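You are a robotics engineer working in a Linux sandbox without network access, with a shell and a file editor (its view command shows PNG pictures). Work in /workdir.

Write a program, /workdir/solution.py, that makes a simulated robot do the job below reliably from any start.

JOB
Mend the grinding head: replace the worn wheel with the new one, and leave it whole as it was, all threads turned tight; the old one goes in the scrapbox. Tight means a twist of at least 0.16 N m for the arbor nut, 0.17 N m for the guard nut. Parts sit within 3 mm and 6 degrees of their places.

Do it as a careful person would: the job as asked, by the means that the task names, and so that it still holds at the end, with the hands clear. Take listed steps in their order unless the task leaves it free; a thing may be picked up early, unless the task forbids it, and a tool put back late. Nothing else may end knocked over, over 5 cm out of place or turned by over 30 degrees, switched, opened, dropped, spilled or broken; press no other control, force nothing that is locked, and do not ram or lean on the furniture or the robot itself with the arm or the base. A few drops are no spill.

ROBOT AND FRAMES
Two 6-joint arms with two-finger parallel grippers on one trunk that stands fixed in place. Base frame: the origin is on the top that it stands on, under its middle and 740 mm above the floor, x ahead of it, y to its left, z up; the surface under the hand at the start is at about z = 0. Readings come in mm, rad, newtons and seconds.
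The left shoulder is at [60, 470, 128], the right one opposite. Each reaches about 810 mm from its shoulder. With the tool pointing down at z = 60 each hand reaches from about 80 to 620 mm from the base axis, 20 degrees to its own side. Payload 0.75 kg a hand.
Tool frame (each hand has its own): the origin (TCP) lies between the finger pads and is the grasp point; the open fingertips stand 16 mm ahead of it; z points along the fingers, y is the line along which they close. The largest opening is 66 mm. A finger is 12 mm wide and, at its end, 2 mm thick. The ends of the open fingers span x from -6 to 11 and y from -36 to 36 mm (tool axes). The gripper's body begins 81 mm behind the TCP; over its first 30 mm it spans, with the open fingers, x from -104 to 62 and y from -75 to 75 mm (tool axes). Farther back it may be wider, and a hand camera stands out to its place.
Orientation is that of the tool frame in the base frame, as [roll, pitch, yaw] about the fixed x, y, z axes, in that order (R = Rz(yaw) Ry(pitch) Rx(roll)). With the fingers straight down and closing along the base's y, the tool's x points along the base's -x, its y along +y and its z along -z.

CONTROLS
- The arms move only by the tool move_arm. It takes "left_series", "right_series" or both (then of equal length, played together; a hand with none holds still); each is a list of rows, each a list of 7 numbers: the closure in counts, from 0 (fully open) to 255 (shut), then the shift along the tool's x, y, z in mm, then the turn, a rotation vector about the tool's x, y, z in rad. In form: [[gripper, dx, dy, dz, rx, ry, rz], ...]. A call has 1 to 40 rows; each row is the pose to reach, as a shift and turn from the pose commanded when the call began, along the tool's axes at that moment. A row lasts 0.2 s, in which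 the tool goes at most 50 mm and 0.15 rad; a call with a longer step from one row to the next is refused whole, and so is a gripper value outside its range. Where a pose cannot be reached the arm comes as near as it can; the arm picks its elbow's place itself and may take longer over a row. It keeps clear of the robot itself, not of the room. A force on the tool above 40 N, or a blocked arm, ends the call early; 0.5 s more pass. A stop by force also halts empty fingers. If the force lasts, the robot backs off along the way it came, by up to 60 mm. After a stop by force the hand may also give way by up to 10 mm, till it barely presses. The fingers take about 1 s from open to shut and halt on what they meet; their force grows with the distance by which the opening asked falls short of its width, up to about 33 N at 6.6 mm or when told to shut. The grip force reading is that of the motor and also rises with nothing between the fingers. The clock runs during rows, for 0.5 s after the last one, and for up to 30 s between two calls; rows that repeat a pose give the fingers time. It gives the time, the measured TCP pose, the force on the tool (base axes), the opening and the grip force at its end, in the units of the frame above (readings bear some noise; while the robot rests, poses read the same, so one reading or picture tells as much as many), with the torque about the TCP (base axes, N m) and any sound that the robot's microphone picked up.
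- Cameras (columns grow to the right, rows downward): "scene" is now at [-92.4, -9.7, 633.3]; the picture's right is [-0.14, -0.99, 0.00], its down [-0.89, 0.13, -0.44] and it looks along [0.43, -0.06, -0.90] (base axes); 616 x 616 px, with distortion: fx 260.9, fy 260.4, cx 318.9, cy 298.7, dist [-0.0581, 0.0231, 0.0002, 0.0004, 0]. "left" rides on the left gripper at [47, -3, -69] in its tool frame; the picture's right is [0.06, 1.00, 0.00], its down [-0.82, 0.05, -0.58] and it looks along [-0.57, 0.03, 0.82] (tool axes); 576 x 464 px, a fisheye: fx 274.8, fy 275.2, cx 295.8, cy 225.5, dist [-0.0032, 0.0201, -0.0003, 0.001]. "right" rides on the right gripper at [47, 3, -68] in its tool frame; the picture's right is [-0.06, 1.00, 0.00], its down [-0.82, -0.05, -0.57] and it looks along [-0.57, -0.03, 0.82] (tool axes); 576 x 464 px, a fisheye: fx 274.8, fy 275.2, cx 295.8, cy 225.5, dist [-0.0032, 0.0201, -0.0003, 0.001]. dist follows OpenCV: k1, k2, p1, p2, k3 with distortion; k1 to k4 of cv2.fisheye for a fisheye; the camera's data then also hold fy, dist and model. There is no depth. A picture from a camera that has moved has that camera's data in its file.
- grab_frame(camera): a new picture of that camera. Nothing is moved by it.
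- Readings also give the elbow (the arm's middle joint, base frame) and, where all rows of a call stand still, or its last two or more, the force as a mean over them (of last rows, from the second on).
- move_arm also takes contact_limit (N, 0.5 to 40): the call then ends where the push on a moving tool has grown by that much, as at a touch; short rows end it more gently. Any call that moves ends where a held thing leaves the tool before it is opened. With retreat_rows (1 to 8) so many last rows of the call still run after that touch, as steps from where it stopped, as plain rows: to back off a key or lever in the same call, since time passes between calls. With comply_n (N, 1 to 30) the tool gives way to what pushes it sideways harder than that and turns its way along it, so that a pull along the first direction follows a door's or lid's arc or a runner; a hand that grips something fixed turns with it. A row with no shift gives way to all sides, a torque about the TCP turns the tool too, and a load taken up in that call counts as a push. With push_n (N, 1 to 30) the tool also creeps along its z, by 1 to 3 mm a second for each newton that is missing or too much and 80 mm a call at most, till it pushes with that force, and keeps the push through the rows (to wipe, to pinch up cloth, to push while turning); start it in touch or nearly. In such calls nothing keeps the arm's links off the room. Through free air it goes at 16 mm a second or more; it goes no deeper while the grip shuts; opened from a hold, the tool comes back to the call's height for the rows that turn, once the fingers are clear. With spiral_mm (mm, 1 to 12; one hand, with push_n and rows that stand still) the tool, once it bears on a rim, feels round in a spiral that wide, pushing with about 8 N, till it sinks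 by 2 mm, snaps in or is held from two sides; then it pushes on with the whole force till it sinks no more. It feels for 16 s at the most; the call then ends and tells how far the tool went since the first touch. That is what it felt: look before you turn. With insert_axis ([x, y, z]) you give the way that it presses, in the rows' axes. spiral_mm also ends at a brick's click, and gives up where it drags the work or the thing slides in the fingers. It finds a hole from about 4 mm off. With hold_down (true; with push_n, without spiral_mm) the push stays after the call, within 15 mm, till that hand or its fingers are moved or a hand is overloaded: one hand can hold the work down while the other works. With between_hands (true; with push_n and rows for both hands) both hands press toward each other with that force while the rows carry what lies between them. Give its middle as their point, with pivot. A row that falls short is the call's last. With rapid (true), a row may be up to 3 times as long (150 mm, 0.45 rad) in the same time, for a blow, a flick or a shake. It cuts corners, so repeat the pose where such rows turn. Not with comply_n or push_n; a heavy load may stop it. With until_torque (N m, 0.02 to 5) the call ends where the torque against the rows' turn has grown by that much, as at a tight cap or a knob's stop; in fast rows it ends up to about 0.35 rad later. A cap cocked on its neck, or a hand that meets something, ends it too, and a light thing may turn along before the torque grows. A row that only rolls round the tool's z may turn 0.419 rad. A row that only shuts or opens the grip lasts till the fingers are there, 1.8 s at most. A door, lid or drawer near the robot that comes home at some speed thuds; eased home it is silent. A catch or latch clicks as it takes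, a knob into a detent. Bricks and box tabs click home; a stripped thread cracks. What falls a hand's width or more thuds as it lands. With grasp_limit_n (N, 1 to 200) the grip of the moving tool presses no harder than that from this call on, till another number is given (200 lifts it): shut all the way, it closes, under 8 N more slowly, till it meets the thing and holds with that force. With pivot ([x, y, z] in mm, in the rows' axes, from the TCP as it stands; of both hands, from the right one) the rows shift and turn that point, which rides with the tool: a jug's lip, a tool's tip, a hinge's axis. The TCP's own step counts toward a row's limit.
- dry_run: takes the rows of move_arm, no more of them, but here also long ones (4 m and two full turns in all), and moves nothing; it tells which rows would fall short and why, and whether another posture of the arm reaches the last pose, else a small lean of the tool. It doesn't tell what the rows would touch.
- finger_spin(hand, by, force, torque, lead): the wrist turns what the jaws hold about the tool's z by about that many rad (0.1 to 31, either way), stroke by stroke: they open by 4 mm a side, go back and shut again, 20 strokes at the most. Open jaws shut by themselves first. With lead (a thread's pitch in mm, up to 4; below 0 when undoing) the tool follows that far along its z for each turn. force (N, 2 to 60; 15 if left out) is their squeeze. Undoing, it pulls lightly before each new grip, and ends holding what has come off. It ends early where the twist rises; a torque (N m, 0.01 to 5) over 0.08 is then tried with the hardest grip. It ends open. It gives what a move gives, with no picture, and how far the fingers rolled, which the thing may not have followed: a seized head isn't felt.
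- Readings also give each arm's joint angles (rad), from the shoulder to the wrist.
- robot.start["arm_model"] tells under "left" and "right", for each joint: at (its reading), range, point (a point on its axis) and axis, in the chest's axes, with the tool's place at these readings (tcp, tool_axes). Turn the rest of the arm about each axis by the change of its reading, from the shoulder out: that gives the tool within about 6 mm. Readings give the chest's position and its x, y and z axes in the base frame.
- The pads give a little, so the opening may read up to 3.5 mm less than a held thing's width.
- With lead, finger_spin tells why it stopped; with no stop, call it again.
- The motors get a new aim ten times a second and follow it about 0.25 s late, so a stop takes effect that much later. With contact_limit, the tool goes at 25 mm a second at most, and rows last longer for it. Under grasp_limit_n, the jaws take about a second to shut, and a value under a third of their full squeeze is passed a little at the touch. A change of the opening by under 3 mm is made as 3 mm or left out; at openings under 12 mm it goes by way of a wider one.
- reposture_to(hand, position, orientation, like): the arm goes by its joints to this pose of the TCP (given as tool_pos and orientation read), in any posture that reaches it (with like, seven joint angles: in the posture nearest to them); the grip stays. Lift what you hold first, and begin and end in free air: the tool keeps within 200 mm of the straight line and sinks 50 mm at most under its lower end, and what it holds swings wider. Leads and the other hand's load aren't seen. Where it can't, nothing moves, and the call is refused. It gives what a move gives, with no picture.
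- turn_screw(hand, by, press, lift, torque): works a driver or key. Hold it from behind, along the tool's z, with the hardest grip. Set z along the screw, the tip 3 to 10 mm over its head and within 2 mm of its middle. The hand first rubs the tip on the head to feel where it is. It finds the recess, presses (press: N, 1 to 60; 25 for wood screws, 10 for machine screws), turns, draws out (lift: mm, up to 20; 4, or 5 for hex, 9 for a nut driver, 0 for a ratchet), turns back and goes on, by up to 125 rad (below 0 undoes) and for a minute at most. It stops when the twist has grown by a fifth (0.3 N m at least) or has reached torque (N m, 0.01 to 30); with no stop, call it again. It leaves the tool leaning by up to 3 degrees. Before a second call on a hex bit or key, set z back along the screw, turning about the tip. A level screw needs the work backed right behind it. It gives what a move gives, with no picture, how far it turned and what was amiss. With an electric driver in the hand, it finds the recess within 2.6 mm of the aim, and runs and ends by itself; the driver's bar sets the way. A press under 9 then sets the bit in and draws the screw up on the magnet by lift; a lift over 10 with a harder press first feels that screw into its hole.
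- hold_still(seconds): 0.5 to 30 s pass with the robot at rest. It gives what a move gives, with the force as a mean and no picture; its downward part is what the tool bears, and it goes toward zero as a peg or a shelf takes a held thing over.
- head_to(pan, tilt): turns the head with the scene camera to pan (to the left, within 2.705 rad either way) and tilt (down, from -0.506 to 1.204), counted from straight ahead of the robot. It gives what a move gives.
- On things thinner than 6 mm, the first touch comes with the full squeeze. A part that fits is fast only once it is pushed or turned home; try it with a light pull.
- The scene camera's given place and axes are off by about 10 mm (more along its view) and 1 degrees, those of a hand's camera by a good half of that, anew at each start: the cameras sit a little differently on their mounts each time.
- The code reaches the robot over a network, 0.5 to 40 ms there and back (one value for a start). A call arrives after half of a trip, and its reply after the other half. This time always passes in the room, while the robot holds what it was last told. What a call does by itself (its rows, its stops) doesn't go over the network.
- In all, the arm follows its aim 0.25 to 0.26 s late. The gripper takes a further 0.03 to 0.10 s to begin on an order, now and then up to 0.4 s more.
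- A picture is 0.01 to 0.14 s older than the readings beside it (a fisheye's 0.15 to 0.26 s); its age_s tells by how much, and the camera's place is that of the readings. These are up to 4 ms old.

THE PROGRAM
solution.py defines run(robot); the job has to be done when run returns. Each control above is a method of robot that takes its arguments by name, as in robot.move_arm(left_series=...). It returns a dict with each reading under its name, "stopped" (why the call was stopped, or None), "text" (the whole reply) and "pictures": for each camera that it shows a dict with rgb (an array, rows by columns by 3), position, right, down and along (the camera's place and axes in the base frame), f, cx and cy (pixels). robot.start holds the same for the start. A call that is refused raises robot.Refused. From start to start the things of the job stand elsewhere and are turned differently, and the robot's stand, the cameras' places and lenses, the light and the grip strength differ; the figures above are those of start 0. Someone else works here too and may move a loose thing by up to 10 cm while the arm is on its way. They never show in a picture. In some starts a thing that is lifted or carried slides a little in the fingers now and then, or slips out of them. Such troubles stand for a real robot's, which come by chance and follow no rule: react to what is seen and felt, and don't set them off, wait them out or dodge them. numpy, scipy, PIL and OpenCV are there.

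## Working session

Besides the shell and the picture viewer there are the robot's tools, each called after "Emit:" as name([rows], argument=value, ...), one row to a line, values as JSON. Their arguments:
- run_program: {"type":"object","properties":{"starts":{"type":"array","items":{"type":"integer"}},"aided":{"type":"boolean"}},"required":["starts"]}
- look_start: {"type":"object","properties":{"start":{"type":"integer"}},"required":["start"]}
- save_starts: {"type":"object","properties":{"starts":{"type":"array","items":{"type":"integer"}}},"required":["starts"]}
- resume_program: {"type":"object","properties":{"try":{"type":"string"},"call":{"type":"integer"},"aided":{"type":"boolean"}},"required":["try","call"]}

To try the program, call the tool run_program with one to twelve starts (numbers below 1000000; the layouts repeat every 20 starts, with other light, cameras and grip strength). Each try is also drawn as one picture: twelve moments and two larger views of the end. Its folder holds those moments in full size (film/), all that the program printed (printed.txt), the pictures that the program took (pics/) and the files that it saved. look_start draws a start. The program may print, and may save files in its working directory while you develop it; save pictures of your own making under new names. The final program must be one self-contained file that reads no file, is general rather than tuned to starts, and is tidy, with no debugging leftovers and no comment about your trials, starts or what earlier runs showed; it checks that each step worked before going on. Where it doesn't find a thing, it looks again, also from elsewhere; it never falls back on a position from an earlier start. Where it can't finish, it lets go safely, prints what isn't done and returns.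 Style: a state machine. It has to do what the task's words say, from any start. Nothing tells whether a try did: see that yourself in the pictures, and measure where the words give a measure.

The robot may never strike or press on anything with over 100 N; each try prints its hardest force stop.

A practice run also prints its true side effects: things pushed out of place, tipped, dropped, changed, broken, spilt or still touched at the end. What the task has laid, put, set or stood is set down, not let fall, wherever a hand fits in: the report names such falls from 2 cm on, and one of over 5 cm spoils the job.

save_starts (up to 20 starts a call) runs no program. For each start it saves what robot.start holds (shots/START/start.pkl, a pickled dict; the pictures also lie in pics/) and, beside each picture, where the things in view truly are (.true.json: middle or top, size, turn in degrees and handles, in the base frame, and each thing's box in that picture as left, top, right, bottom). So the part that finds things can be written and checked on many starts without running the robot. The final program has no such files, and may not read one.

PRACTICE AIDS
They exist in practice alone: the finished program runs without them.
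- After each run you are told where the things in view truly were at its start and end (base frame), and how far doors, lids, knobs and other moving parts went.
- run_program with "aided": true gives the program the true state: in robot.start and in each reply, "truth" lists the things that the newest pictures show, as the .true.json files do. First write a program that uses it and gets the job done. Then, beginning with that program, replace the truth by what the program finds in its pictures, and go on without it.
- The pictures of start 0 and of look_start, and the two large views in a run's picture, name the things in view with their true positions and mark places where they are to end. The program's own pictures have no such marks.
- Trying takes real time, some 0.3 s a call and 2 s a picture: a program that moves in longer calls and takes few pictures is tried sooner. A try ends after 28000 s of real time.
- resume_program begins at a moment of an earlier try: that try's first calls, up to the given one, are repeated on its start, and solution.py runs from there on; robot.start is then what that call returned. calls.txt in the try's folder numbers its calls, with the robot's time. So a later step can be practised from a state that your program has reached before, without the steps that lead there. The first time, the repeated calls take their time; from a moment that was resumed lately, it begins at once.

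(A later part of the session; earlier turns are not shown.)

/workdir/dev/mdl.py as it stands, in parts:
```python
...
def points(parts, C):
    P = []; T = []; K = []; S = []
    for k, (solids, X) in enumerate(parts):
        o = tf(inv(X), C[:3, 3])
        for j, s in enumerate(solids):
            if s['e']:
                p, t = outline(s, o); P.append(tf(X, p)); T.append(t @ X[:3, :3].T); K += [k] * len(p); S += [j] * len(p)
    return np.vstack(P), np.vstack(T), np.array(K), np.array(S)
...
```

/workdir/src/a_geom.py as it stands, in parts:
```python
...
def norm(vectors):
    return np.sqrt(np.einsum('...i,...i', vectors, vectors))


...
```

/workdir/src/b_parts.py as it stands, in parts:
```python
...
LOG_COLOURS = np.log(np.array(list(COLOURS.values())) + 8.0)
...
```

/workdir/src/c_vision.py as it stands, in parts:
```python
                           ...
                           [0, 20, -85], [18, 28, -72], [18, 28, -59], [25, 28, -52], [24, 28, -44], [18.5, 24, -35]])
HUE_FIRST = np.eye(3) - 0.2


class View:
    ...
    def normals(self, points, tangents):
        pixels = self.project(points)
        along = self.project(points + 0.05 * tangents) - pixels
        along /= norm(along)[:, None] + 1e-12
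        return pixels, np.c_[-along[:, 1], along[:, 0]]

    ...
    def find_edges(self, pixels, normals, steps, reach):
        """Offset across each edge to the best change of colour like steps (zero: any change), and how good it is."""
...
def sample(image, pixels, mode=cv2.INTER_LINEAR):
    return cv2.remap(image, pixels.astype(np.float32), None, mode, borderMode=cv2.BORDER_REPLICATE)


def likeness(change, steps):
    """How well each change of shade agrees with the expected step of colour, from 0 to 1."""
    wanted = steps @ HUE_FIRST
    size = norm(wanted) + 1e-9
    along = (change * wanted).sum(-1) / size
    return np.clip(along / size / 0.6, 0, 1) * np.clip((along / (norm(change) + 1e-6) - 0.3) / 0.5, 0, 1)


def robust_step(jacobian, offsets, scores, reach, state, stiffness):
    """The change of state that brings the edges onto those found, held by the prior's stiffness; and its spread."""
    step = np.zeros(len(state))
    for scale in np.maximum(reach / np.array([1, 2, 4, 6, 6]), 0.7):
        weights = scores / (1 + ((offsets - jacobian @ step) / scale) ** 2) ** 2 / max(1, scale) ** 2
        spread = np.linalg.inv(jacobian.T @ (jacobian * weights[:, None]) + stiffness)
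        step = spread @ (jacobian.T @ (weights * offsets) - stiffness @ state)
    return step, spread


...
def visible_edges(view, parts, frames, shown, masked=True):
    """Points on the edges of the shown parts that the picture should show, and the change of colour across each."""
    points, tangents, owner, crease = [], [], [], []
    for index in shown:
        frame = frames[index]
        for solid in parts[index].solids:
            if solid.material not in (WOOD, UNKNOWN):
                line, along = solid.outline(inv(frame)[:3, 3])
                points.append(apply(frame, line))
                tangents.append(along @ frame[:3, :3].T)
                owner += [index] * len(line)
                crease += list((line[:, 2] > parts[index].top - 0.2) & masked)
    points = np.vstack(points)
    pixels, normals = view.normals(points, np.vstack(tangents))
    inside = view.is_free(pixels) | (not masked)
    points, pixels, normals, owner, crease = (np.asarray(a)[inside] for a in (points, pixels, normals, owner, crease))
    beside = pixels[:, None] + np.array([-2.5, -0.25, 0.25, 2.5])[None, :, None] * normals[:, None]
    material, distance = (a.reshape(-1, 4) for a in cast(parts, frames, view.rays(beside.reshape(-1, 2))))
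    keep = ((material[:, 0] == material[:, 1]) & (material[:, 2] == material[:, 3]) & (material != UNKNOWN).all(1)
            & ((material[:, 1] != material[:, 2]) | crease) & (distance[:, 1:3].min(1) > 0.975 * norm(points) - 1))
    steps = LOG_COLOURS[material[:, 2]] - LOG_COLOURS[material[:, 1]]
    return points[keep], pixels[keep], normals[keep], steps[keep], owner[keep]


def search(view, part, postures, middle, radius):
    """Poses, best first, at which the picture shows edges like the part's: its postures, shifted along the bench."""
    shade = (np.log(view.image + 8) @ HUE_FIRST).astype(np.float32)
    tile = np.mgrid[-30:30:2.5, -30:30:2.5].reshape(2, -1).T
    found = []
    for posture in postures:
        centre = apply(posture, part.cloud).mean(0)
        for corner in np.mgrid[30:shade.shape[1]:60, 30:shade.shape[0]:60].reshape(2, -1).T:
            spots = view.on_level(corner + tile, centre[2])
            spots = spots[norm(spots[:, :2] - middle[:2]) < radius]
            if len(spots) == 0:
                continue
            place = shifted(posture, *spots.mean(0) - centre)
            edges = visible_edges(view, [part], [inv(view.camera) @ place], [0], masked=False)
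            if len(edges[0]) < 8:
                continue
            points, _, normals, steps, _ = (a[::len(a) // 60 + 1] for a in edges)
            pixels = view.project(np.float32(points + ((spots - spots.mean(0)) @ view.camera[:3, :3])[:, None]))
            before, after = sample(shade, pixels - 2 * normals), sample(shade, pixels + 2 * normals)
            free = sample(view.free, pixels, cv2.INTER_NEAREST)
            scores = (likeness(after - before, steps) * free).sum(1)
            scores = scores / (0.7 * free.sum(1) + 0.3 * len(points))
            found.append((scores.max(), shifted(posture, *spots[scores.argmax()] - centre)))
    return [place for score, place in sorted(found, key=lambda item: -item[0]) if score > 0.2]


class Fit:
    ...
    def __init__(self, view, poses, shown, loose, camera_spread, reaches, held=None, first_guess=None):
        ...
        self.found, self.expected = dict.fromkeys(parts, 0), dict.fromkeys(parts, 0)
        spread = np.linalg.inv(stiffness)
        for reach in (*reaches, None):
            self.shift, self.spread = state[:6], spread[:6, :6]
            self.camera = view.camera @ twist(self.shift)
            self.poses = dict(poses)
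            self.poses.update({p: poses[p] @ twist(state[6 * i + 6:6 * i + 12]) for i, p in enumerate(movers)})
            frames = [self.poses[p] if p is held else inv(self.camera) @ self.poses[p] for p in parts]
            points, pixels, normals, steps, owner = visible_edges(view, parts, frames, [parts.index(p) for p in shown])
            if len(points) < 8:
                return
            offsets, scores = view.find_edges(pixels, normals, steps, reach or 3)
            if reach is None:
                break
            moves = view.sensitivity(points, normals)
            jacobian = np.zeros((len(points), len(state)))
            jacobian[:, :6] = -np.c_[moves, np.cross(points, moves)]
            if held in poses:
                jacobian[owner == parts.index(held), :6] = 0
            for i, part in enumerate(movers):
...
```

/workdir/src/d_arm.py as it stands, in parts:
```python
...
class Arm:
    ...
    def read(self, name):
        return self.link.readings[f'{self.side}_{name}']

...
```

```bash
cd /workdir; cat dev/t7.py dev/off.py dev/t2.py dev/t4.py dev/slides.py dev/lg.py dev/mont.py; ls runs; ls shots | head -30; df -h . | tail -1
```

```text
"""scene: board, rest, wheel, box on the saved survey pictures"""
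import sys; sys.path.insert(0,'dev')
from off import *
import json
np.set_printoptions(precision=1)
for run in sorted(glob.glob(f'runs/{sys.argv[1]}_*')):
    s=int(run.split('start')[1]); st=pickle.load(open('shots/0/start.pkl','rb')); c=Job(Fake(st)).cell
    f=sorted(glob.glob(run+'/pics/00[5-9]_scene.png'))[0]; j=json.load(open(f[:-3]+'json')); j['rgb']=cv2.imread(f)[...,::-1].copy()
    v=View(j); t=time.time(); c.find_head(v); out=[]
    tr={x['name']:np.array(x['centre']) for x in pickle.load(open(run+'/v001.pkl','rb'))['truth0'] if 'centre' in x}; h=tr['wheel guard']*[1,1,0]
    for p,truth in ((c.board,h+[50,250,0]),(c.rest,h+[90,250,0]),(c.box,tr['scrapbox']),(c.new_wheel,tr['new wheel'])):
        if p is c.rest: p.pose=c.board.pose@REST_ON_BOARD
        fits=[Fit(v,{p:q},[p],{p:ON_BENCH},np.eye(6)*1e-8,(4,3,3)) for q in c.guesses(v,p,480 if p is not c.rest else 140)[:12]]
        fits.sort(key=lambda f:-f.evidence(p)); b=fits[0]; p.pose=b.poses[p]; o=[f for f in fits if apart(f.poses[p],p.pose)>15]
        out.append(f"{p.name[:5]} {(truth-h-p.pose[:3,3])[:2]} {b.found[p]}/{b.expected[p]} ({o[0].found[p] if o else 0}/{o[0].expected[p] if o else 0})")
    print(s,*out,f'{time.time()-t:.0f}s')
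"""offline cell from a checkpoint"""
import glob, pickle, sys, time
exec(''.join(open(f).read() for f in sorted(glob.glob('/workdir/src/[a-z]_*.py'))))
np.set_printoptions(precision=2, suppress=True, linewidth=200)
class Fake:
    Refused = KeyError
    def __init__(s, start): s.start = start
def from_ck(path):
    d = pickle.load(open(path, 'rb')); st = pickle.load(open('/workdir/shots/0/start.pkl', 'rb')); st['arm_model'] = d['arm_model']; st.update(d.get('readings', {}))
    job = Job(Fake(st)); c = job.cell; c.base = d['base']
    for a, k in zip(c.arms, d['arms']):
        a.__dict__.update(k); a.load = None if k['load'] is None else c.parts[k['load']]
        if 'readings' not in d: a.joints = (lambda j: lambda: j)(a.seen_at.copy())
    for p, k in zip(c.parts, d['parts']): p.__dict__.update(k); p.holder = c.arms[k['holder'] - 1] if k['holder'] else None
    return job, c
from lib import *
import json, time
def turns(z, yaws, lean=np.eye(4)): return [at(0, 0, z, y) @ lean for y in yaws]
def one(st):
    s = pickle.load(open(f'shots/{st}/start.pkl', 'rb')); v = View(s['pictures']['scene'])
    T = {t['name']: t for t in json.load(open(glob.glob(f'shots/{st}/pics/*scene*.true.json')[0]))['things'] if 'centre' in t}
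    out = f'{st} '; t0 = time.time(); mid = np.array([300., 0]); off = None; im = np.clip(v.image, 0, 255).astype(np.uint8)[..., ::-1].copy()
    for name, solids, post, tn in (('guard', GUARD, turns(105, np.arange(-.45, .46, .15)), 'wheel guard'), ('new', NEW_WHEEL, turns(0, [0]), 'new wheel'), ('box', SCRAPBOX, turns(0, np.arange(9) * np.pi / 18), 'scrapbox'),
                                   ('board', BOARD, turns(0, np.arange(-.3, .31, .06)), 'guard board'), ('leaf', LEAFLET, turns(0, np.arange(-.5, .51, .05), LEAFLET_LEAN), 'wheel change leaflet')):
        p = Part(name, solids); c = search(v, p, post, mid, 480)
        fits = [Fit(v, {p: q}, [p], {p: [8, 8, .1, .001, .001, .1]}, np.diag([5, 5, 5, .01, .01, .01]) ** 2, (4, 3, 3)) for q in c[:6]]
        k = int(np.argmax([f.share(p) for f in fits])); f = fits[k]; P = v.camera @ inv(f.camera) @ f.poses[p]
        e = P[:2, 3] - T[tn]['centre'][:2]
        if off is None: off = e; e = e * 2
        out += f'| {name} k{k} {f.share(p):.2f} {np.round(e - off)} {np.degrees(heading(P)):.0f} '
        for px in f.marks[0]: cv2.circle(im, tuple(int(c) for c in px), 0, (0, 255, 0), -1)
    cv2.imwrite(f'view/s{st}.png', im)
    return out + f'{time.time() - t0:.1f}s'
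if __name__ == '__main__':
    from multiprocessing import Pool
    for o in Pool(4).imap(one, range(20)): print(o)
import sys; sys.path.insert(0,'dev')
from off import *
job,c=from_ck('runs/011_start0/ck306.pkl'); P={p.name:p for p in c.parts}
ims=[]
for n in (5,6,7,8,14,15,16,32,33,34,35,39,40,41,42,46,48,20,22):
    d=pickle.load(open(f'runs/011_start0/v{n:03d}.pkl','rb')); v=View(d['pic']); v.camera=d['camera']; v.hide_fingers(d['mount'],d['opening'])
    held=P[d['held']]; poses={P[k]:p for k,p in d['poses'].items()}
    old=d['mount']@inv(d['camera'])@poses[held]
    z={'flange':17.1}.get(held.name,old[2,3]); x={'flange':2.5}.get(held.name,old[0,3])
    poses[held]=inv(d['mount'])@pose(DOWN,[x,0,z])
    f=Fit(v,poses,[held],{held:IN_HAND},np.eye(6)*1e-8,(12,8,5,3),held)
    D=pose(DOWN,[0,0,0]); S=[1,1,1,57.3,57.3,57.3]
    print(n,held.name,'old',untwist(old@D)*S,'new',untwist(d['mount']@f.poses[held]@D)*S,f.found[held],f.expected[held])
    im=cv2.resize(np.uint8(255*(v.image/255)**0.7)[150:310,216:376,::-1],None,fx=2,fy=2,interpolation=cv2.INTER_CUBIC)
    for p,o,w in zip(*f.marks): cv2.circle(im,tuple(int(q) for q in (p-[216,150]+.5)*32-8),16,(0,255,0) if abs(o)<1.3 and w>.3 else (255,255,0) if w>.3 else (255,0,255),-1,cv2.LINE_AA,4)
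    if n in (5,14,15,32,39,41,46,22): ims.append(im)
cv2.imwrite('view/a.png',np.vstack([np.hstack(ims[:4]),np.hstack(ims[4:])]))
import sys; sys.path.insert(0,'dev')
from off import *
np.set_printoptions(precision=1)
c=Job(Fake(pickle.load(open('shots/0/start.pkl','rb')))).cell; P={p.name:p for p in c.parts}
def key(n): return {'guard':'wheel guard','flange':'outer flange','board':'guard board'}.get(n,n.replace('left ','').replace('right ',''))
def true_centre(d,name,near):
    g=[t for t in d['truth0'] if t['name']=='wheel guard'][0]['centre']
    cs=[(np.array(t['centre'])-[*g[:2],0],t) for t in d['truth'] or [] if t['name']==key(name) and 'centre' in t]
    return min(cs,key=lambda x:norm(x[0]-near)) if cs else (None,None)
if __name__=='__main__':
  for run in sorted(glob.glob(f'runs/{sys.argv[1]}_*')):
    last=None; seq=[]; first={}; out=[]
    def flush():
        if len(seq)>1:
            a=np.array(seq); dd=a-a[0]
            if np.abs(dd[:,:3]).max()>2.2 or np.abs(dd[:,3]).max()>2.5: out.append(f"{last}: "+' '.join(f'({x:.0f},{z:.0f},{t:.0f}°)' for x,y,z,t in a[:7]))
        seq.clear()
    for f in sorted(glob.glob(run+'/v*.pkl')):
        d=pickle.load(open(f,'rb'))
        if d['held']!=last: flush(); last=d['held']
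        if last:
            p=P[last]; mid=(p.cloud.min(0)+p.cloud.max(0))/2; q,t=true_centre(d,last,d['tool'][:3,3])
            if q is not None: seq.append([*apply(inv(d['tool']),q),abs(t['tilt']-np.degrees(tilt(d['tool'])))])
        for n in ('new wheel','scrapbox','guard rest'):
            q,t=true_centre(d,n,0)
            if q is not None and n!=last and n not in d['seated']:
                if n in first and norm(q-first[n])>6 and not (n=='new wheel' and 'w' in first): out.append(f'{n} moved {q-first[n]} at {f[-8:]}')
                first[n]=q
            if last=='new wheel': first['w']=1
    flush(); print(run[5:],*out,sep='\n   ')
import sys, re, os
run, pat = sys.argv[1:3]; n = int(sys.argv[3]) if len(sys.argv) > 3 else 20; skip = int(sys.argv[4]) if len(sys.argv) > 4 else 0
f = f'/workdir/runs/{run}/' + ('steps.txt' if os.environ.get('S') else 'log.txt'); f = f if os.path.exists(f) else f'/workdir/runs/{run}/printed.txt'
s = open(f).read().replace(' \n      ', ' | '); s = re.sub(r' d\[[^]]*\]', '', s); s = re.sub(r'\[ +', '[', s); s = re.sub(r' +', ' ', s); s = re.sub(r'; the commanded pose.*', '', s).replace('stopped in row', 'row').replace(' ]', ']').replace('true-est', 'te').replace('-0. ', '0 ').replace(' 0. ', ' 0 ')
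L = s.split('\n')
if n == 0: print('\n'.join(l for l in L if re.search(pat, l)))
else:
    i = next(i for i, l in enumerate(L) if re.search(pat, l)); print('\n'.join(L[i + skip:i + skip + n]))
import sys, cv2, numpy as np
def mont(files, out, cols=2, scale=1.6, rot=False, crop=None):
    ims=[]
    for f in files:
        im=cv2.imread(f)
        if crop: im=im[crop[1]:crop[3],crop[0]:crop[2]]
        if rot: im=cv2.rotate(im,cv2.ROTATE_180)
        im=cv2.resize(im,None,fx=scale,fy=scale,interpolation=cv2.INTER_CUBIC if scale>1 else cv2.INTER_AREA)
        cv2.putText(im,f.split('/')[-1][:-4],(5,18),0,0.55,(0,255,255),1,cv2.LINE_AA)
        ims.append(im)
    H=max(i.shape[0] for i in ims); W=max(i.shape[1] for i in ims)
    ims=[np.pad(i,((0,H-i.shape[0]),(0,W-i.shape[1]),(0,0))) for i in ims]
    while len(ims)%cols: ims.append(np.zeros_like(ims[0]))
    cv2.imwrite(out,np.vstack([np.hstack(ims[i:i+cols]) for i in range(0,len(ims),cols)]))
if __name__=='__main__':
    import argparse
    a=argparse.ArgumentParser(); a.add_argument('out'); a.add_argument('files',nargs='+'); a.add_argument('-c',type=int,default=2); a.add_argument('-s',type=float,default=1.6); a.add_argument('-r',action='store_true'); a.add_argument('--crop',type=int,nargs=4)
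    a=a.parse_args(); mont(a.files,a.out,a.c,a.s,a.r,a.crop)
002_start0
003_start0
003_start11
003_start15
004_start0
005_start0
006_start0
007_start0
008_start0
009_start0
010_start0
010_start7
011_start0
012_start0
012_start1
012_start10
012_start11
012_start15
012_start2
012_start3
012_start4
012_start5
012_start6
012_start7
012_start8
013_start1
0
1
10
11
12
13
14
15
16
17
18
19
2
3
4
5
6
7
8
9
/dev/vda        252G  2.9G   79G   4% /
```

View /workdir/start0/pics/000_scene.png

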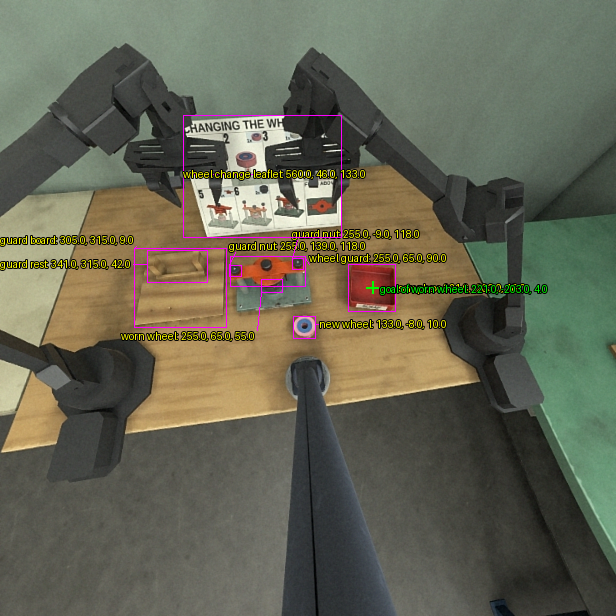

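```bash
cd /workdir; ls view | head -60; ls runs/012_start1 | head -20; ls runs/012_start1/pics | head; ls runs/002_start0/pics | head -40
```

```text
a.png
all0.png
all1.png
b.png
ba1.txt
c.png
m.png
s0.png
s1.png
s10.png
s11.png
s12.png
s13.png
s14.png
s15.png
s16.png
s17.png
s18.png
s19.png
s2.png
s3.png
s4.png
s5.png
s6.png
s7.png
s8.png
s9.png
calls.txt
ck0.pkl
ck112.pkl
ck119.pkl
ck126.pkl
ck133.pkl
ck142.pkl
ck67.pkl
ck7.pkl
film
film.png
pics
printed.txt
solution.py
v001.jpg
v001.pkl
v002.jpg
v002.pkl
v003.jpg
v003.pkl
000_left.json
000_left.png
000_right.json
000_right.png
000_scene.json
000_scene.png
003_left.json
003_left.png
007_right.json
007_right.png
000_left.json
000_left.png
000_right.json
000_right.png
000_scene.json
000_scene.png
004_left.json
004_left.png
006_left.json
006_left.png
009_left.json
009_left.png
011_left.json
011_left.png
013_scene.json
013_scene.png
015_right.json
015_right.png
017_right.json
017_right.png
019_right.json
019_right.png
024_right.json
024_right.png
026_right.json
026_right.png
031_right.json
031_right.png
036_right.json
036_right.png
```

```bash
cd /workdir; python3 dev/mont.py view/m.png runs/002_start0/pics/0{04,06,09,11}_left.png runs/002_start0/pics/0{15,17,19,24,26}_right.png -c 3 -s 0.6; cat runs/002_start0/pics/../printed.txt | head -30 | cut -c1-200
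```

```text
dict_keys(['stopped', 'text', 't', 'left_tool_pos', 'left_orientation', 'left_contact_force', 'left_torque', 'left_opening', 'left_gripper_force', 'left_joint angles', 'left_elbow', 'right_tool_pos', 
 right t 1.9 p [ 252.3 -246.9  283.5] p-cmd [ 2.3  3.1 -1.5] rot err deg [-0.09  0.29  0.09] F [1.9, 3.0, 2.8] T [-0.09, 0.03, -0.05] open 65.9 0.0 stop None
t: 1.9
left_tool_pos: [311.2, 170.2, 285.4]
left_orientation: [3.131, -0.007, -3.142]
left_contact_force: [-0.4, 0.7, 0.0]
left_torque: [0.0, 0.0, 0.03]
left_opening: 65.9
left_gripper_force: 0.0
left_joint angles: [0.874, 0.143, 0.0, 1.197, 0.0, 1.813, 0.873]
left_elbow: [125.1, 392.0, 417.0]
right_tool_pos: [252.3, -246.9, 283.5]
right_orientation: [-3.14, -0.005, -3.14]
right_contact_force: [1.9, 3.0, 2.8]
right_torque: [-0.09, 0.03, -0.05]
right_opening: 65.9
right_gripper_force: 0.0
right_joint angles: [0.859, -0.197, 0.0, 1.602, 0.003, 1.742, 0.855]
right_elbow: [60.0, -469.9, 433.9]
right joints allow a turn about the tool's z of: [2.094, -3.84]
chest position: [-0.1, -0.1, 128.1]
chest axes: [[1.0, 0.0, 0.0], [0.0, 1.0, 0.0], [0.0, 0.0, 1.0]]
head pan, tilt: [-0.141, 1.121]
dict_keys(['stopped', 'text', 't', 'left_tool_pos', 'left_orientation', 'left_contact_force', 'left_torque', 'left_opening', 'left_gripper_force', 'left_joint angles', 'left_elbow', 'right_tool_pos', 
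every row is in reach
 left t 3.5 p [254.4  68.9 222. ] p-cmd [-0.6  3.9  2. ] rot err deg [ 0.32 -0.11  0.21] F [-2.9, 4.1, -2.4] T [0.09, 0.07, 0.01] open 65.9 0.1 stop None
 left t 4.4 p [283.9  65.6 189. ] p-cmd [-1.1  0.6  9. ] rot err deg [-0.43 -0.52  0.2 ] F [0.9, -1.5, 1.1] T [0.04, 0.09, -0.01] open 65.9 0.0 stop None
 left t 6.7 p [291.8 311.6 168.8] p-cmd [ 1.8 -3.4 -1.2] rot err deg [0.21 0.52 0.09] F [3.2, -2.7, 1.7] T [0.08, 0.06, 0.03] open 65.9 0.1 stop None
 left t 8.0 p [261.6 348.4  90.7] p-cmd [ 1.6 -1.6  0.7] rot err deg [0.03 0.4  0.09] F [3.1, -2.0, 0.3] T [0.05, 0.05, 0.01] open 65.9 0.0 stop None
 left t 10.0 p [287.3 316.8 284.4] p-cmd [-2.7  1.8 -0.6] rot err deg [-0.49 -0.4   0.09] F [-2.4, 2.0, -2.8] T [-0.04, -0.05, -0.02] open 65.9 0.0 stop None
```

View /workdir/view/m.png

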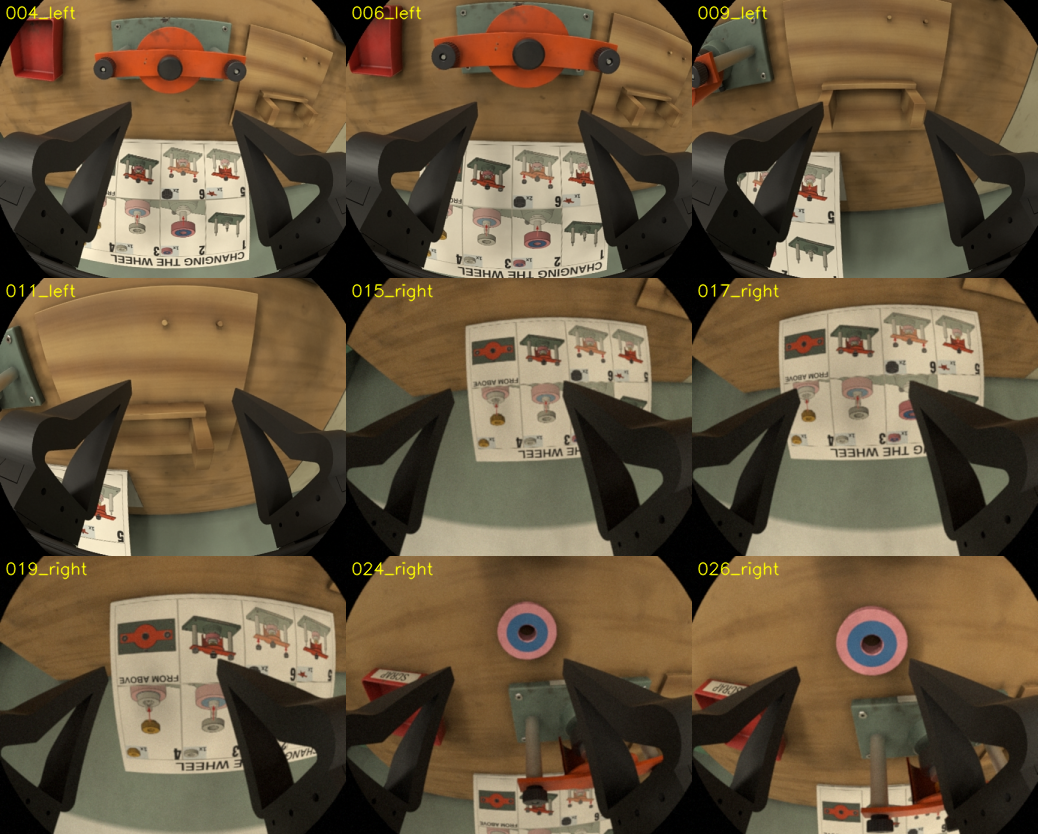

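```bash
cd /workdir; ls runs/013_start1 | head -50 | tr '\n' ' '; S=1 python3 dev/lg.py 013_start1 'until_torque' 75 -6 | grep -v twist | cut -c1-190; grep -n "is_wood" -B2 -A6 runs/012_start1/solution.py | head -60
```

```text
calls.txt ck117.pkl ck67.pkl film film.png log.txt pics printed.txt solution.py steps.txt v010.jpg v010.pkl v011.jpg v011.pkl v012.jpg v012.pkl v013.jpg v013.pkl v014.jpg v014.pkl v015.jpg v015.pkl v016.jpg v016.pkl v017.jpg v017.pkl 313-        return sample(self.free, pixels[None], cv2.INTER_NEAREST)[0] > 0
314-
315:    def is_wood(self, shade):
316-        """Whether these shades have the hue of the bench."""
317-        hue = shade - LOG_COLOURS[WOOD]
318-        return norm(hue - hue.mean(-1, keepdims=True)) < 0.3
319-
320-    def find_edges(self, pixels, normals, steps, reach):
321-        """Offset across each edge to the best change of colour like steps (zero: any change), and how good it is."""
--
438-            pixels = view.project(np.float32(points + ((spots - spots.mean(0)) @ view.camera[:3, :3])[:, None]))
439-            before, after = sample(shade, pixels - 2 * normals), sample(shade, pixels + 2 * normals)
440:            plain = np.clip(norm(after - before) / 0.15, 0, 1) * view.is_wood(before) * view.is_wood(after)
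441-            free = sample(view.free, pixels, cv2.INTER_NEAREST)
442-            scores = (np.where(steps.any(1), likeness(after - before, steps), plain) * free).sum(1)
443-            scores = scores / (0.7 * free.sum(1) + 0.3 * len(points))
444-            found.append((scores.max(), shifted(posture, *spots[scores.argmax()] - centre)))
445-    return [place for score, place in sorted(found, key=lambda item: -item[0]) if score > 0.2]
446-Traceback (most recent call last):
  File "/workdir/dev/lg.py", line 8, in <module>
    i = next(i for i, l in enumerate(L) if re.search(pat, l)); print('\n'.join(L[i + skip:i + skip + n]))
StopIteration
```

```bash
cd /workdir; head -c 3500 runs/013_start1/steps.txt; echo; grep -n twist runs/012_start1/printed.txt | head -60 | cut -c1-120
```

```text
== right guard nut off c67 t157.2 real128 cpu0
    c68 t162.9 25r [130.0, -132.53, 9.55, -168.56, -0.03, -0.05, 1.53]  -> L[-24.6 299.6 221.5] w-0.62 tilt0.4 F[2.8, -1.8, 2.2] M0.01 o32.9 g0.2 
    c69 t167.9 21r [0.0, -27.98, 359.44, 29.79, -0.03, 0.01, -0.0]  -> R[  1.3 -99.7 174.3] w1.15 tilt1.1 F[2.1, 6.7, 1.7] M-0.01 o66.1 g0.0 
  look10 c70 R[  5.  -85.1 175. ] yaw0 tilt1.1 F[2.1, 6.7, 1.7] o66.1 d[14.7  2.2  0.8 -0.4  0.1 -0.7] anch0.86/337 
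    c71 t175.5 12r [0.0, 5.56, 5.23, -5.11, -0.01, -0.01, -0.9]  -> R[  0.4 -79.9 179.8] w0.26 tilt0.3 F[2.9, 6.3, 1.2] M0.01 o66.1 g0.0 
  look11 c72 R[  0.3 -80.1 180. ] yaw52 tilt0.2 F[2.9, 6.3, 1.2] o66.1 d[ 0.1 -0.  -0.3  0.1 -0.1 -0.1] anch0.89/341 
    c73 t177.2 3r [99, 0, 0, 0, 0, 0, 0]  -> R[ -0.2 -80.2 180.5] w0.26 tilt0.2 F[0.7, 1.2, -0.7] M-0.01 o39.9 g0.0 
    c74 t183.4 27r [99.0, -4.72, 3.73, 30.16, 0.01, 0.0, 2.48]  -> R[ -0.9 -73.  154.9] w2.75 tilt0.1 F[2.2, 5.0, 1.2] M-0.02 o39.9 g0.1 
  look12 c75 R[ -0.7 -72.4 155.3] yaw-90 tilt0.1 F[2.2, 5.0, 1.2] o39.9 d[-0.2 -0.1 -0.7  0.   0.2  0. ] anch0.79/113 
      rigunu 34/52 [ -0.  -74.2 109.2   0.7  -0.1  -0. ] true-est[0.1 0.3 0.6] tilt0 
    c76 t184.7 2r [99.0, -1.97, 1.31, -2.06, -0.0, 0.0, 0.01]  -> R[ -1.3 -73.8 152.9] w2.75 tilt0.2 F[3.5, 7.1, 0.3] M0.0 o39.9 g0.0 
    c77 t186.5 6r [99.0, -1.07, 1.78, 37.67, 0.01, -0.03, 0.01]  -> R[  0.4 -75.  131. ] w2.75 tilt0.1 F[0.7, 2.7, 1.0] M-0.04 o39.9 g0.1 
  look13 c78 R[ -0.1 -74.9 131. ] yaw-91 tilt0.1 F[0.7, 2.7, 1.0] o39.9 d[-0.6 -0.  -0.1  0.   0.  -0. ] anch0.88/92 
      rigunu 38/59 [ -0.  -74.1 109.9   0.7  -0.1   0. ] true-est[ 0.   0.2 -0. ] tilt0 
    c79 t187.8 2r [99.0, 3.09, -0.08, 3.39, -0.0, 0.0, -0.01]  -> R[  0.1 -74.3 129.6] w2.75 tilt0.2 F[-2.0, -3.8, 0.3] M-0.01 o39.9 g0.1 
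    c80 t189.3 3r [255, 0, 0, 0, 0, 0, 0]  -> R[ -0.3 -74.1 129.6] w2.74 tilt0.1 F[-4.0, -7.7, 2.1] M0.04 o22.8 g33.0 
    c81 t193.1 16r [255.0, 0.0, 0.0, -0.88, 0.0, 0.0, -5.5]  -> R[ -0.2 -74.1 130.3] w-2.76 tilt0.1 F[-2.0, -3.1, 9.8] M0.0 o22.8 g32.8 
    c82 t197.8 16r [126.0, 0.0, 0.0, 0.0, 0.0, 0.0, 5.51]  -> R[  0.1 -72.8 129.7] w2.74 tilt0.3 F[-0.5, -0.9, 0.3] M0.03 o33.9 g0.1 
    c83 t199.2 3r [255, 0, 0, 0, 0, 0, 0]  -> R[ -0.2 -72.7 129.7] w2.75 tilt0.3 F[-2.6, -5.7, 2.9] M0.01 o22.0 g32.8 
    c84 t202.9 16r [255.0, 0.0, 0.0, -0.88, 0.0, 0.0, -5.5]  -> R[  0.8 -73.  130.4] w-2.75 tilt0.2 F[-1.5, -3.2, 2.3] M-0.06 o22.0 g32.5 
    c85 t206.8 16r [126.0, 0.0, 0.0, 0.0, 0.0, 0.0, 5.5]  -> R[  0.1 -72.7 130. ] w2.75 tilt0.2 F[-2.2, -4.5, -0.8] M-0.04 o33.2 g0.0 
    c86 t208.6 3r [255, 0, 0, 0, 0, 0, 0]  -> R[ -0.2 -72.6 130. ] w2.75 tilt0.2 F[-0.1, -1.8, 3.0] M-0.02 o22.8 g32.8 
    c87 t212.3 16r [255.0, 0.0, 0.0, -0.88, 0.0, 0.0, -5.5]  -> R[  0.8 -73.  130.8] w-2.75 tilt0.1 F[-1.4, -2.8, -0.9] M-0.01 o22.8 g33.0 
    c88 t216.2 16r [126.0, 0.0, 0.0, 0.0, 0.0, 0.0, 5.5]  -> R[  0.7 -72.5 129.7] w2.74 tilt0.2 F[1.1, 2.5, 1.6] M-0.02 o33.9 g0.1 
    c89 t217.6 3r [255, 0, 0, 0, 0, 0, 0]  -> R[ -0.1 -72.4 129.6] w2.74 tilt0.3 F[-1.0, -0.4, 1.6] M0.02 o22.4 g32.8 
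    c90 t221.3 16r [255.0, 0.0, 0.0, -0.88, 0.0, 0.0, -5.5]  -> R[  1.  -72.8 130.3] w-2.75 tilt0.0 F[0.4, 0.6, 7.5] M0.01 o22.4 g32.7 
    c91 t225.7 16r [126.0, 0.0, 0.0, 0.0, 0.0, 0.0, 5.5]  -> R[  0.4 -72.5 130. ] w2.74 tilt0.1 F[-1.0, -2.9, -0.2] M0.03 o33.2 g0.1 
    c92 t227.0 3r [255, 0, 0, 0, 0, 0, 0]  -> R[ -0.2 -72.4 130. ] w2.75 tilt0.0 F[-1.5, -4.9, 0.4] M0.01 o22.8 g32.8 
    c93 t230.7 16r [255.0, 0
```

```bash
cd /workdir; for s in 1 3 7; do grep -n twist runs/012_start$s/printed.txt | head -42 | cut -c1-100 | awk '{printf "%s/%s/%s ", $3,$4,$5} END {print ""}'; done; ls runs/012_start{0,3,7,8,10}/ck*; tail -5 runs/013_start1/steps.txt | cut -c1-200
```

```text
2.74/0.04/-0.4 2.73/0.04/0.7 2.74/0.07/0.4 2.74/0.05/-0.6 2.74/0.08/4.1 2.74/0.03/0.0 2.45/-0.17/-0.2 2.5/-0.2/0.1 2.55/-0.23/0.1 2.6/-0.27/0.5 2.64/-0.27/0.0 2.67/-0.29/-0.8 2.7/-0.23/-0.1 2.7/0.01/0.3 -2.71/-0.19/0.1 -2.66/-0.3/1.0 -2.59/-0.25/-0.1 -2.54/-0.29/-0.1 -2.5/-0.28/-0.4 -2.45/-0.32/0.0 -2.41/-0.24/-2.3 -2.38/-0.25/-2.5 -2.34/-0.36/-8.0 -2.18/0.02/0.5 0.56/0.01/-0.2 2.75/0.04/0.4 -2.72/-0.29/-1.2 -2.62/-0.29/-2.0 -2.57/-0.32/-1.4 -2.52/-0.32/-1.9 -2.47/-0.3/-1.8 -2.42/-0.25/-1.3 -2.38/-0.31/-6.0 -2.33/-0.16/-8.2 -2.25/-0.04/-3.0 0.16/0.04/-0.6 2.74/0.0/0.6 -2.72/-0.24/7.5 -2.63/-0.27/-1.4 -2.58/-0.3/1.5 -2.54/-0.28/-0.4 -2.49/-0.3/1.0 
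2.74/0.04/12.2 2.74/0.02/6.8 2.74/0.06/5.2 2.74/0.07/5.8 2.74/0.04/2.4 -2.59/-0.09/2.0 -2.29/-0.03/0.9 -2.01/-0.04/1.5 -1.65/-0.07/4.0 -1.23/-0.02/1.7 -0.85/-0.02/4.3 -0.27/-0.04/-0.9 0.04/-0.07/1.1 0.22/-0.05/1.4 0.45/-0.07/-1.4 0.63/-0.06/1.5 0.88/-0.06/-1.7 1.15/-0.04/-1.5 1.48/-0.05/0.7 1.76/-0.05/-0.8 1.98/-0.06/0.6 2.26/-0.04/-1.5 2.48/-0.03/-0.1 2.73/0.06/0.0 -2.32/-0.05/0.3 -2.08/-0.05/-0.7 -1.82/-0.02/2.4 -1.43/-0.06/2.7 -0.4/-0.03/2.7 -0.22/-0.01/2.2 -0.01/-0.06/1.1 0.25/-0.05/-0.2 0.47/-0.02/2.8 0.78/-0.04/0.1 1.04/-0.01/2.6 1.35/-0.04/0.9 1.59/-0.04/1.6 1.79/-0.12/0.1 1.89/-0.16/0.4 1.95/-0.13/0.2 2.03/-0.18/0.2 2.1/-0.2/0.2 
runs/012_start0/ck0.pkl
runs/012_start0/ck116.pkl
runs/012_start0/ck144.pkl
runs/012_start0/ck174.pkl
runs/012_start0/ck228.pkl
runs/012_start0/ck247.pkl
runs/012_start0/ck285.pkl
runs/012_start0/ck307.pkl
runs/012_start0/ck320.pkl
runs/012_start0/ck357.pkl
runs/012_start0/ck386.pkl
runs/012_start0/ck449.pkl
runs/012_start0/ck469.pkl
runs/012_start0/ck488.pkl
runs/012_start0/ck511.pkl
runs/012_start0/ck531.pkl
runs/012_start0/ck7.pkl
runs/012_start0/ck75.pkl
runs/012_start10/ck0.pkl
runs/012_start10/ck120.pkl
runs/012_start10/ck151.pkl
runs/012_start10/ck193.pkl
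runs/012_start10/ck200.pkl
runs/012_start10/ck207.pkl
runs/012_start10/ck214.pkl
runs/012_start10/ck222.pkl
runs/012_start10/ck61.pkl
runs/012_start10/ck7.pkl
runs/012_start3/ck0.pkl
runs/012_start3/ck114.pkl
runs/012_start3/ck148.pkl
runs/012_start3/ck209.pkl
runs/012_start3/ck236.pkl
runs/012_start3/ck304.pkl
runs/012_start3/ck363.pkl
runs/012_start3/ck393.pkl
runs/012_start3/ck474.pkl
runs/012_start3/ck500.pkl
runs/012_start3/ck522.pkl
runs/012_start3/ck544.pkl
runs/012_start3/ck571.pkl
runs/012_start3/ck61.pkl
runs/012_start3/ck7.pkl
runs/012_start7/ck0.pkl
runs/012_start7/ck125.pkl
runs/012_start7/ck154.pkl
runs/012_start7/ck216.pkl
runs/012_start7/ck241.pkl
runs/012_start7/ck267.pkl
runs/012_start7/ck325.pkl
runs/012_start7/ck357.pkl
runs/012_start7/ck461.pkl
runs/012_start7/ck487.pkl
runs/012_start7/ck513.pkl
runs/012_start7/ck537.pkl
runs/012_start7/ck567.pkl
runs/012_start7/ck68.pkl
runs/012_start7/ck7.pkl
runs/012_start8/ck0.pkl
runs/012_start8/ck114.pkl
runs/012_start8/ck153.pkl
runs/012_start8/ck202.pkl
runs/012_start8/ck229.pkl
runs/012_start8/ck259.pkl
runs/012_start8/ck309.pkl
runs/012_start8/ck342.pkl
runs/012_start8/ck416.pkl
runs/012_start8/ck442.pkl
runs/012_start8/ck463.pkl
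runs/012_start8/ck504.pkl
runs/012_start8/ck532.pkl
runs/012_start8/ck62.pkl
runs/012_start8/ck7.pkl
    c116 t284.0 5r [130.0, -8.34, -0.05, -44.57, 0.0, -0.04, 0.0]  -> R[  92.1 -127.2   38.2] w-0.09 tilt4.9 F[-0.3, 0.1, -2.7] M-0.02 o32.5 g0.2 
  look17 c117 R[  92.1 -127.3   38.1] yaw60 tilt4.9 F[-0.3, 0.1, -2.7] o32.5 d[-0.  -0.3  0.  -0.  -0.1 -0.1] anch0.51/66 
      rigunu 73/73 [  93.3 -124.9   -0.    -0.     0.    59.8] true-est[-0.3 -0.1  0.9] tilt0 
== guard off c117 t284.0 real255 cpu12
END c117 real255
```

```bash
cd /workdir; python3 - <<'E'
import re
p='src/c_vision.py'; s=open(p).read()
s=s.replace('''    """Points on the edges of the shown parts that the picture should show, and the change of colour across each."""''','''    """Points on the edges of the shown parts that the picture should show, and the colours on their two sides."""''')
s=s.replace('''    steps = LOG_COLOURS[material[:, 2]] - LOG_COLOURS[material[:, 1]]
    return points[keep], pixels[keep], normals[keep], steps[keep], owner[keep]
''','''    return points[keep], pixels[keep], normals[keep], LOG_COLOURS[material[keep, 1:3]], owner[keep]
''')
s=s.replace('''            points, _, normals, steps, _ = (a[::len(a) // 60 + 1] for a in edges)
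''','''            points, _, normals, sides, _ = (a[::len(a) // 60 + 1] for a in edges)
            steps = sides[:, 1] - sides[:, 0]
''')
s=s.replace('''            free = sample(view.free, pixels, cv2.INTER_NEAREST)
            scores = (likeness(after - before, steps) * free).sum(1)
''','''            credible = (norm(steps) > FAINT) | (same_hue(before, sides[:, 0]) & same_hue(after, sides[:, 1]))
            free = sample(view.free, pixels, cv2.INTER_NEAREST)
            scores = (likeness(after - before, steps) * credible * free).sum(1)
''')
s=s.replace('''def robust_step(''','''def same_hue(one, other):
    change = one - other
    return norm(change - change.mean(-1, keepdims=True)) < 0.3


def robust_step(''')
s=s.replace('''HUE_FIRST = np.eye(3) - 0.2
''','''HUE_FIRST = np.eye(3) - 0.2
FAINT = 0.5
''')
s=s.replace('''            points, pixels, normals, steps, owner = visible_edges(''','''            points, pixels, normals, sides, owner = visible_edges(''')
s=s.replace('''view.find_edges(pixels, normals, steps, reach or 3)''','''view.find_edges(pixels, normals, sides[:, 1] - sides[:, 0], reach or 3)''')
open(p,'w').write(s)
E
time python3 dev/t7.py 012
```

```text
0 board [ 4.5 -1.4] 145/160 (95/160) guard [4.7 0.4] 42/52 (21/53) scrap [ 6.5 -8.2] 92/175 (91/215) new w [ 2.3 -0.9] 147/168 (35/116) 7s
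1 board [11.9  8.2] 77/160 (70/160) guard [19.4 19. ] 88/123 (66/126) scrap [ 15.8 -18.7] 113/223 (84/251) new w [ 8.7 -5. ] 143/178 (42/175) 10s
10 board [ 3.7 -0.5] 136/160 (85/160) guard [134.   10.5] 79/121 (67/120) scrap [ 2.4 -2.4] 89/174 (62/181) new w [ 1.3 -0.8] 137/174 (31/110) 9s
11 board [-2.1 -5.9] 149/160 (80/160) guard [130.8   4.2] 76/125 (71/125) scrap [-4.4 -1.2] 118/172 (74/182) new w [-4. -0.] 169/185 (57/187) 9s
15 board [0.8 0.6] 113/160 (68/160) guard [2.1 2.8] 105/126 (80/126) scrap [ 4.5 -2.2] 114/191 (65/190) new w [2.5 0.1] 172/185 (53/184) 11s
2 board [8.1 1.8] 105/160 (83/160) guard [138.8   1.4] 79/125 (39/53) scrap [  2.6 -14.4] 81/178 (67/166) new w [4.8 0.5] 151/174 (53/185) 8s
3 board [-3.5 -1.7] 148/160 (76/160) guard [-4.1 -3.1] 101/123 (68/123) scrap [-11.2   4.7] 162/197 (100/192) new w [-4.4  3.9] 179/188 (42/149) 11s
4 board [3.6 0.8] 118/160 (72/160) guard [5.4 2.3] 100/126 (79/126) scrap [-0.8 -1.3] 144/218 (110/246) new w [-1.2  0.5] 180/189 (46/152) 10s
5 board [10.9  3.7] 77/160 (65/160) guard [142.5  -0.9] 80/126 (67/126) scrap [ 14.6 -10.1] 81/192 (82/208) new w [ 8.1 -1.1] 154/176 (35/124) 9s
6 board [-4.8 -5. ] 152/159 (79/158) guard [126.   -9.4] 74/117 (36/48) scrap [-6.4  0.3] 164/190 (94/222) new w [-3.9 -0.5] 157/171 (35/99) 7s
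7 board [1.2 0.3] 143/160 (92/160) guard [3.  1.5] 110/124 (82/126) scrap [ 1.5 -2.2] 155/237 (98/243) new w [1.3 0.8] 177/188 (33/146) 11s
8 board [10.1  6.5] 78/160 (57/160) guard [17.  16.5] 86/120 (78/124) scrap [ 13.4 -14.2] 105/206 (101/240) new w [16.6 -1.7] 160/187 (38/107) 10s
real	1m53.401s
user	1m50.229s
sys	0m0.329s
```

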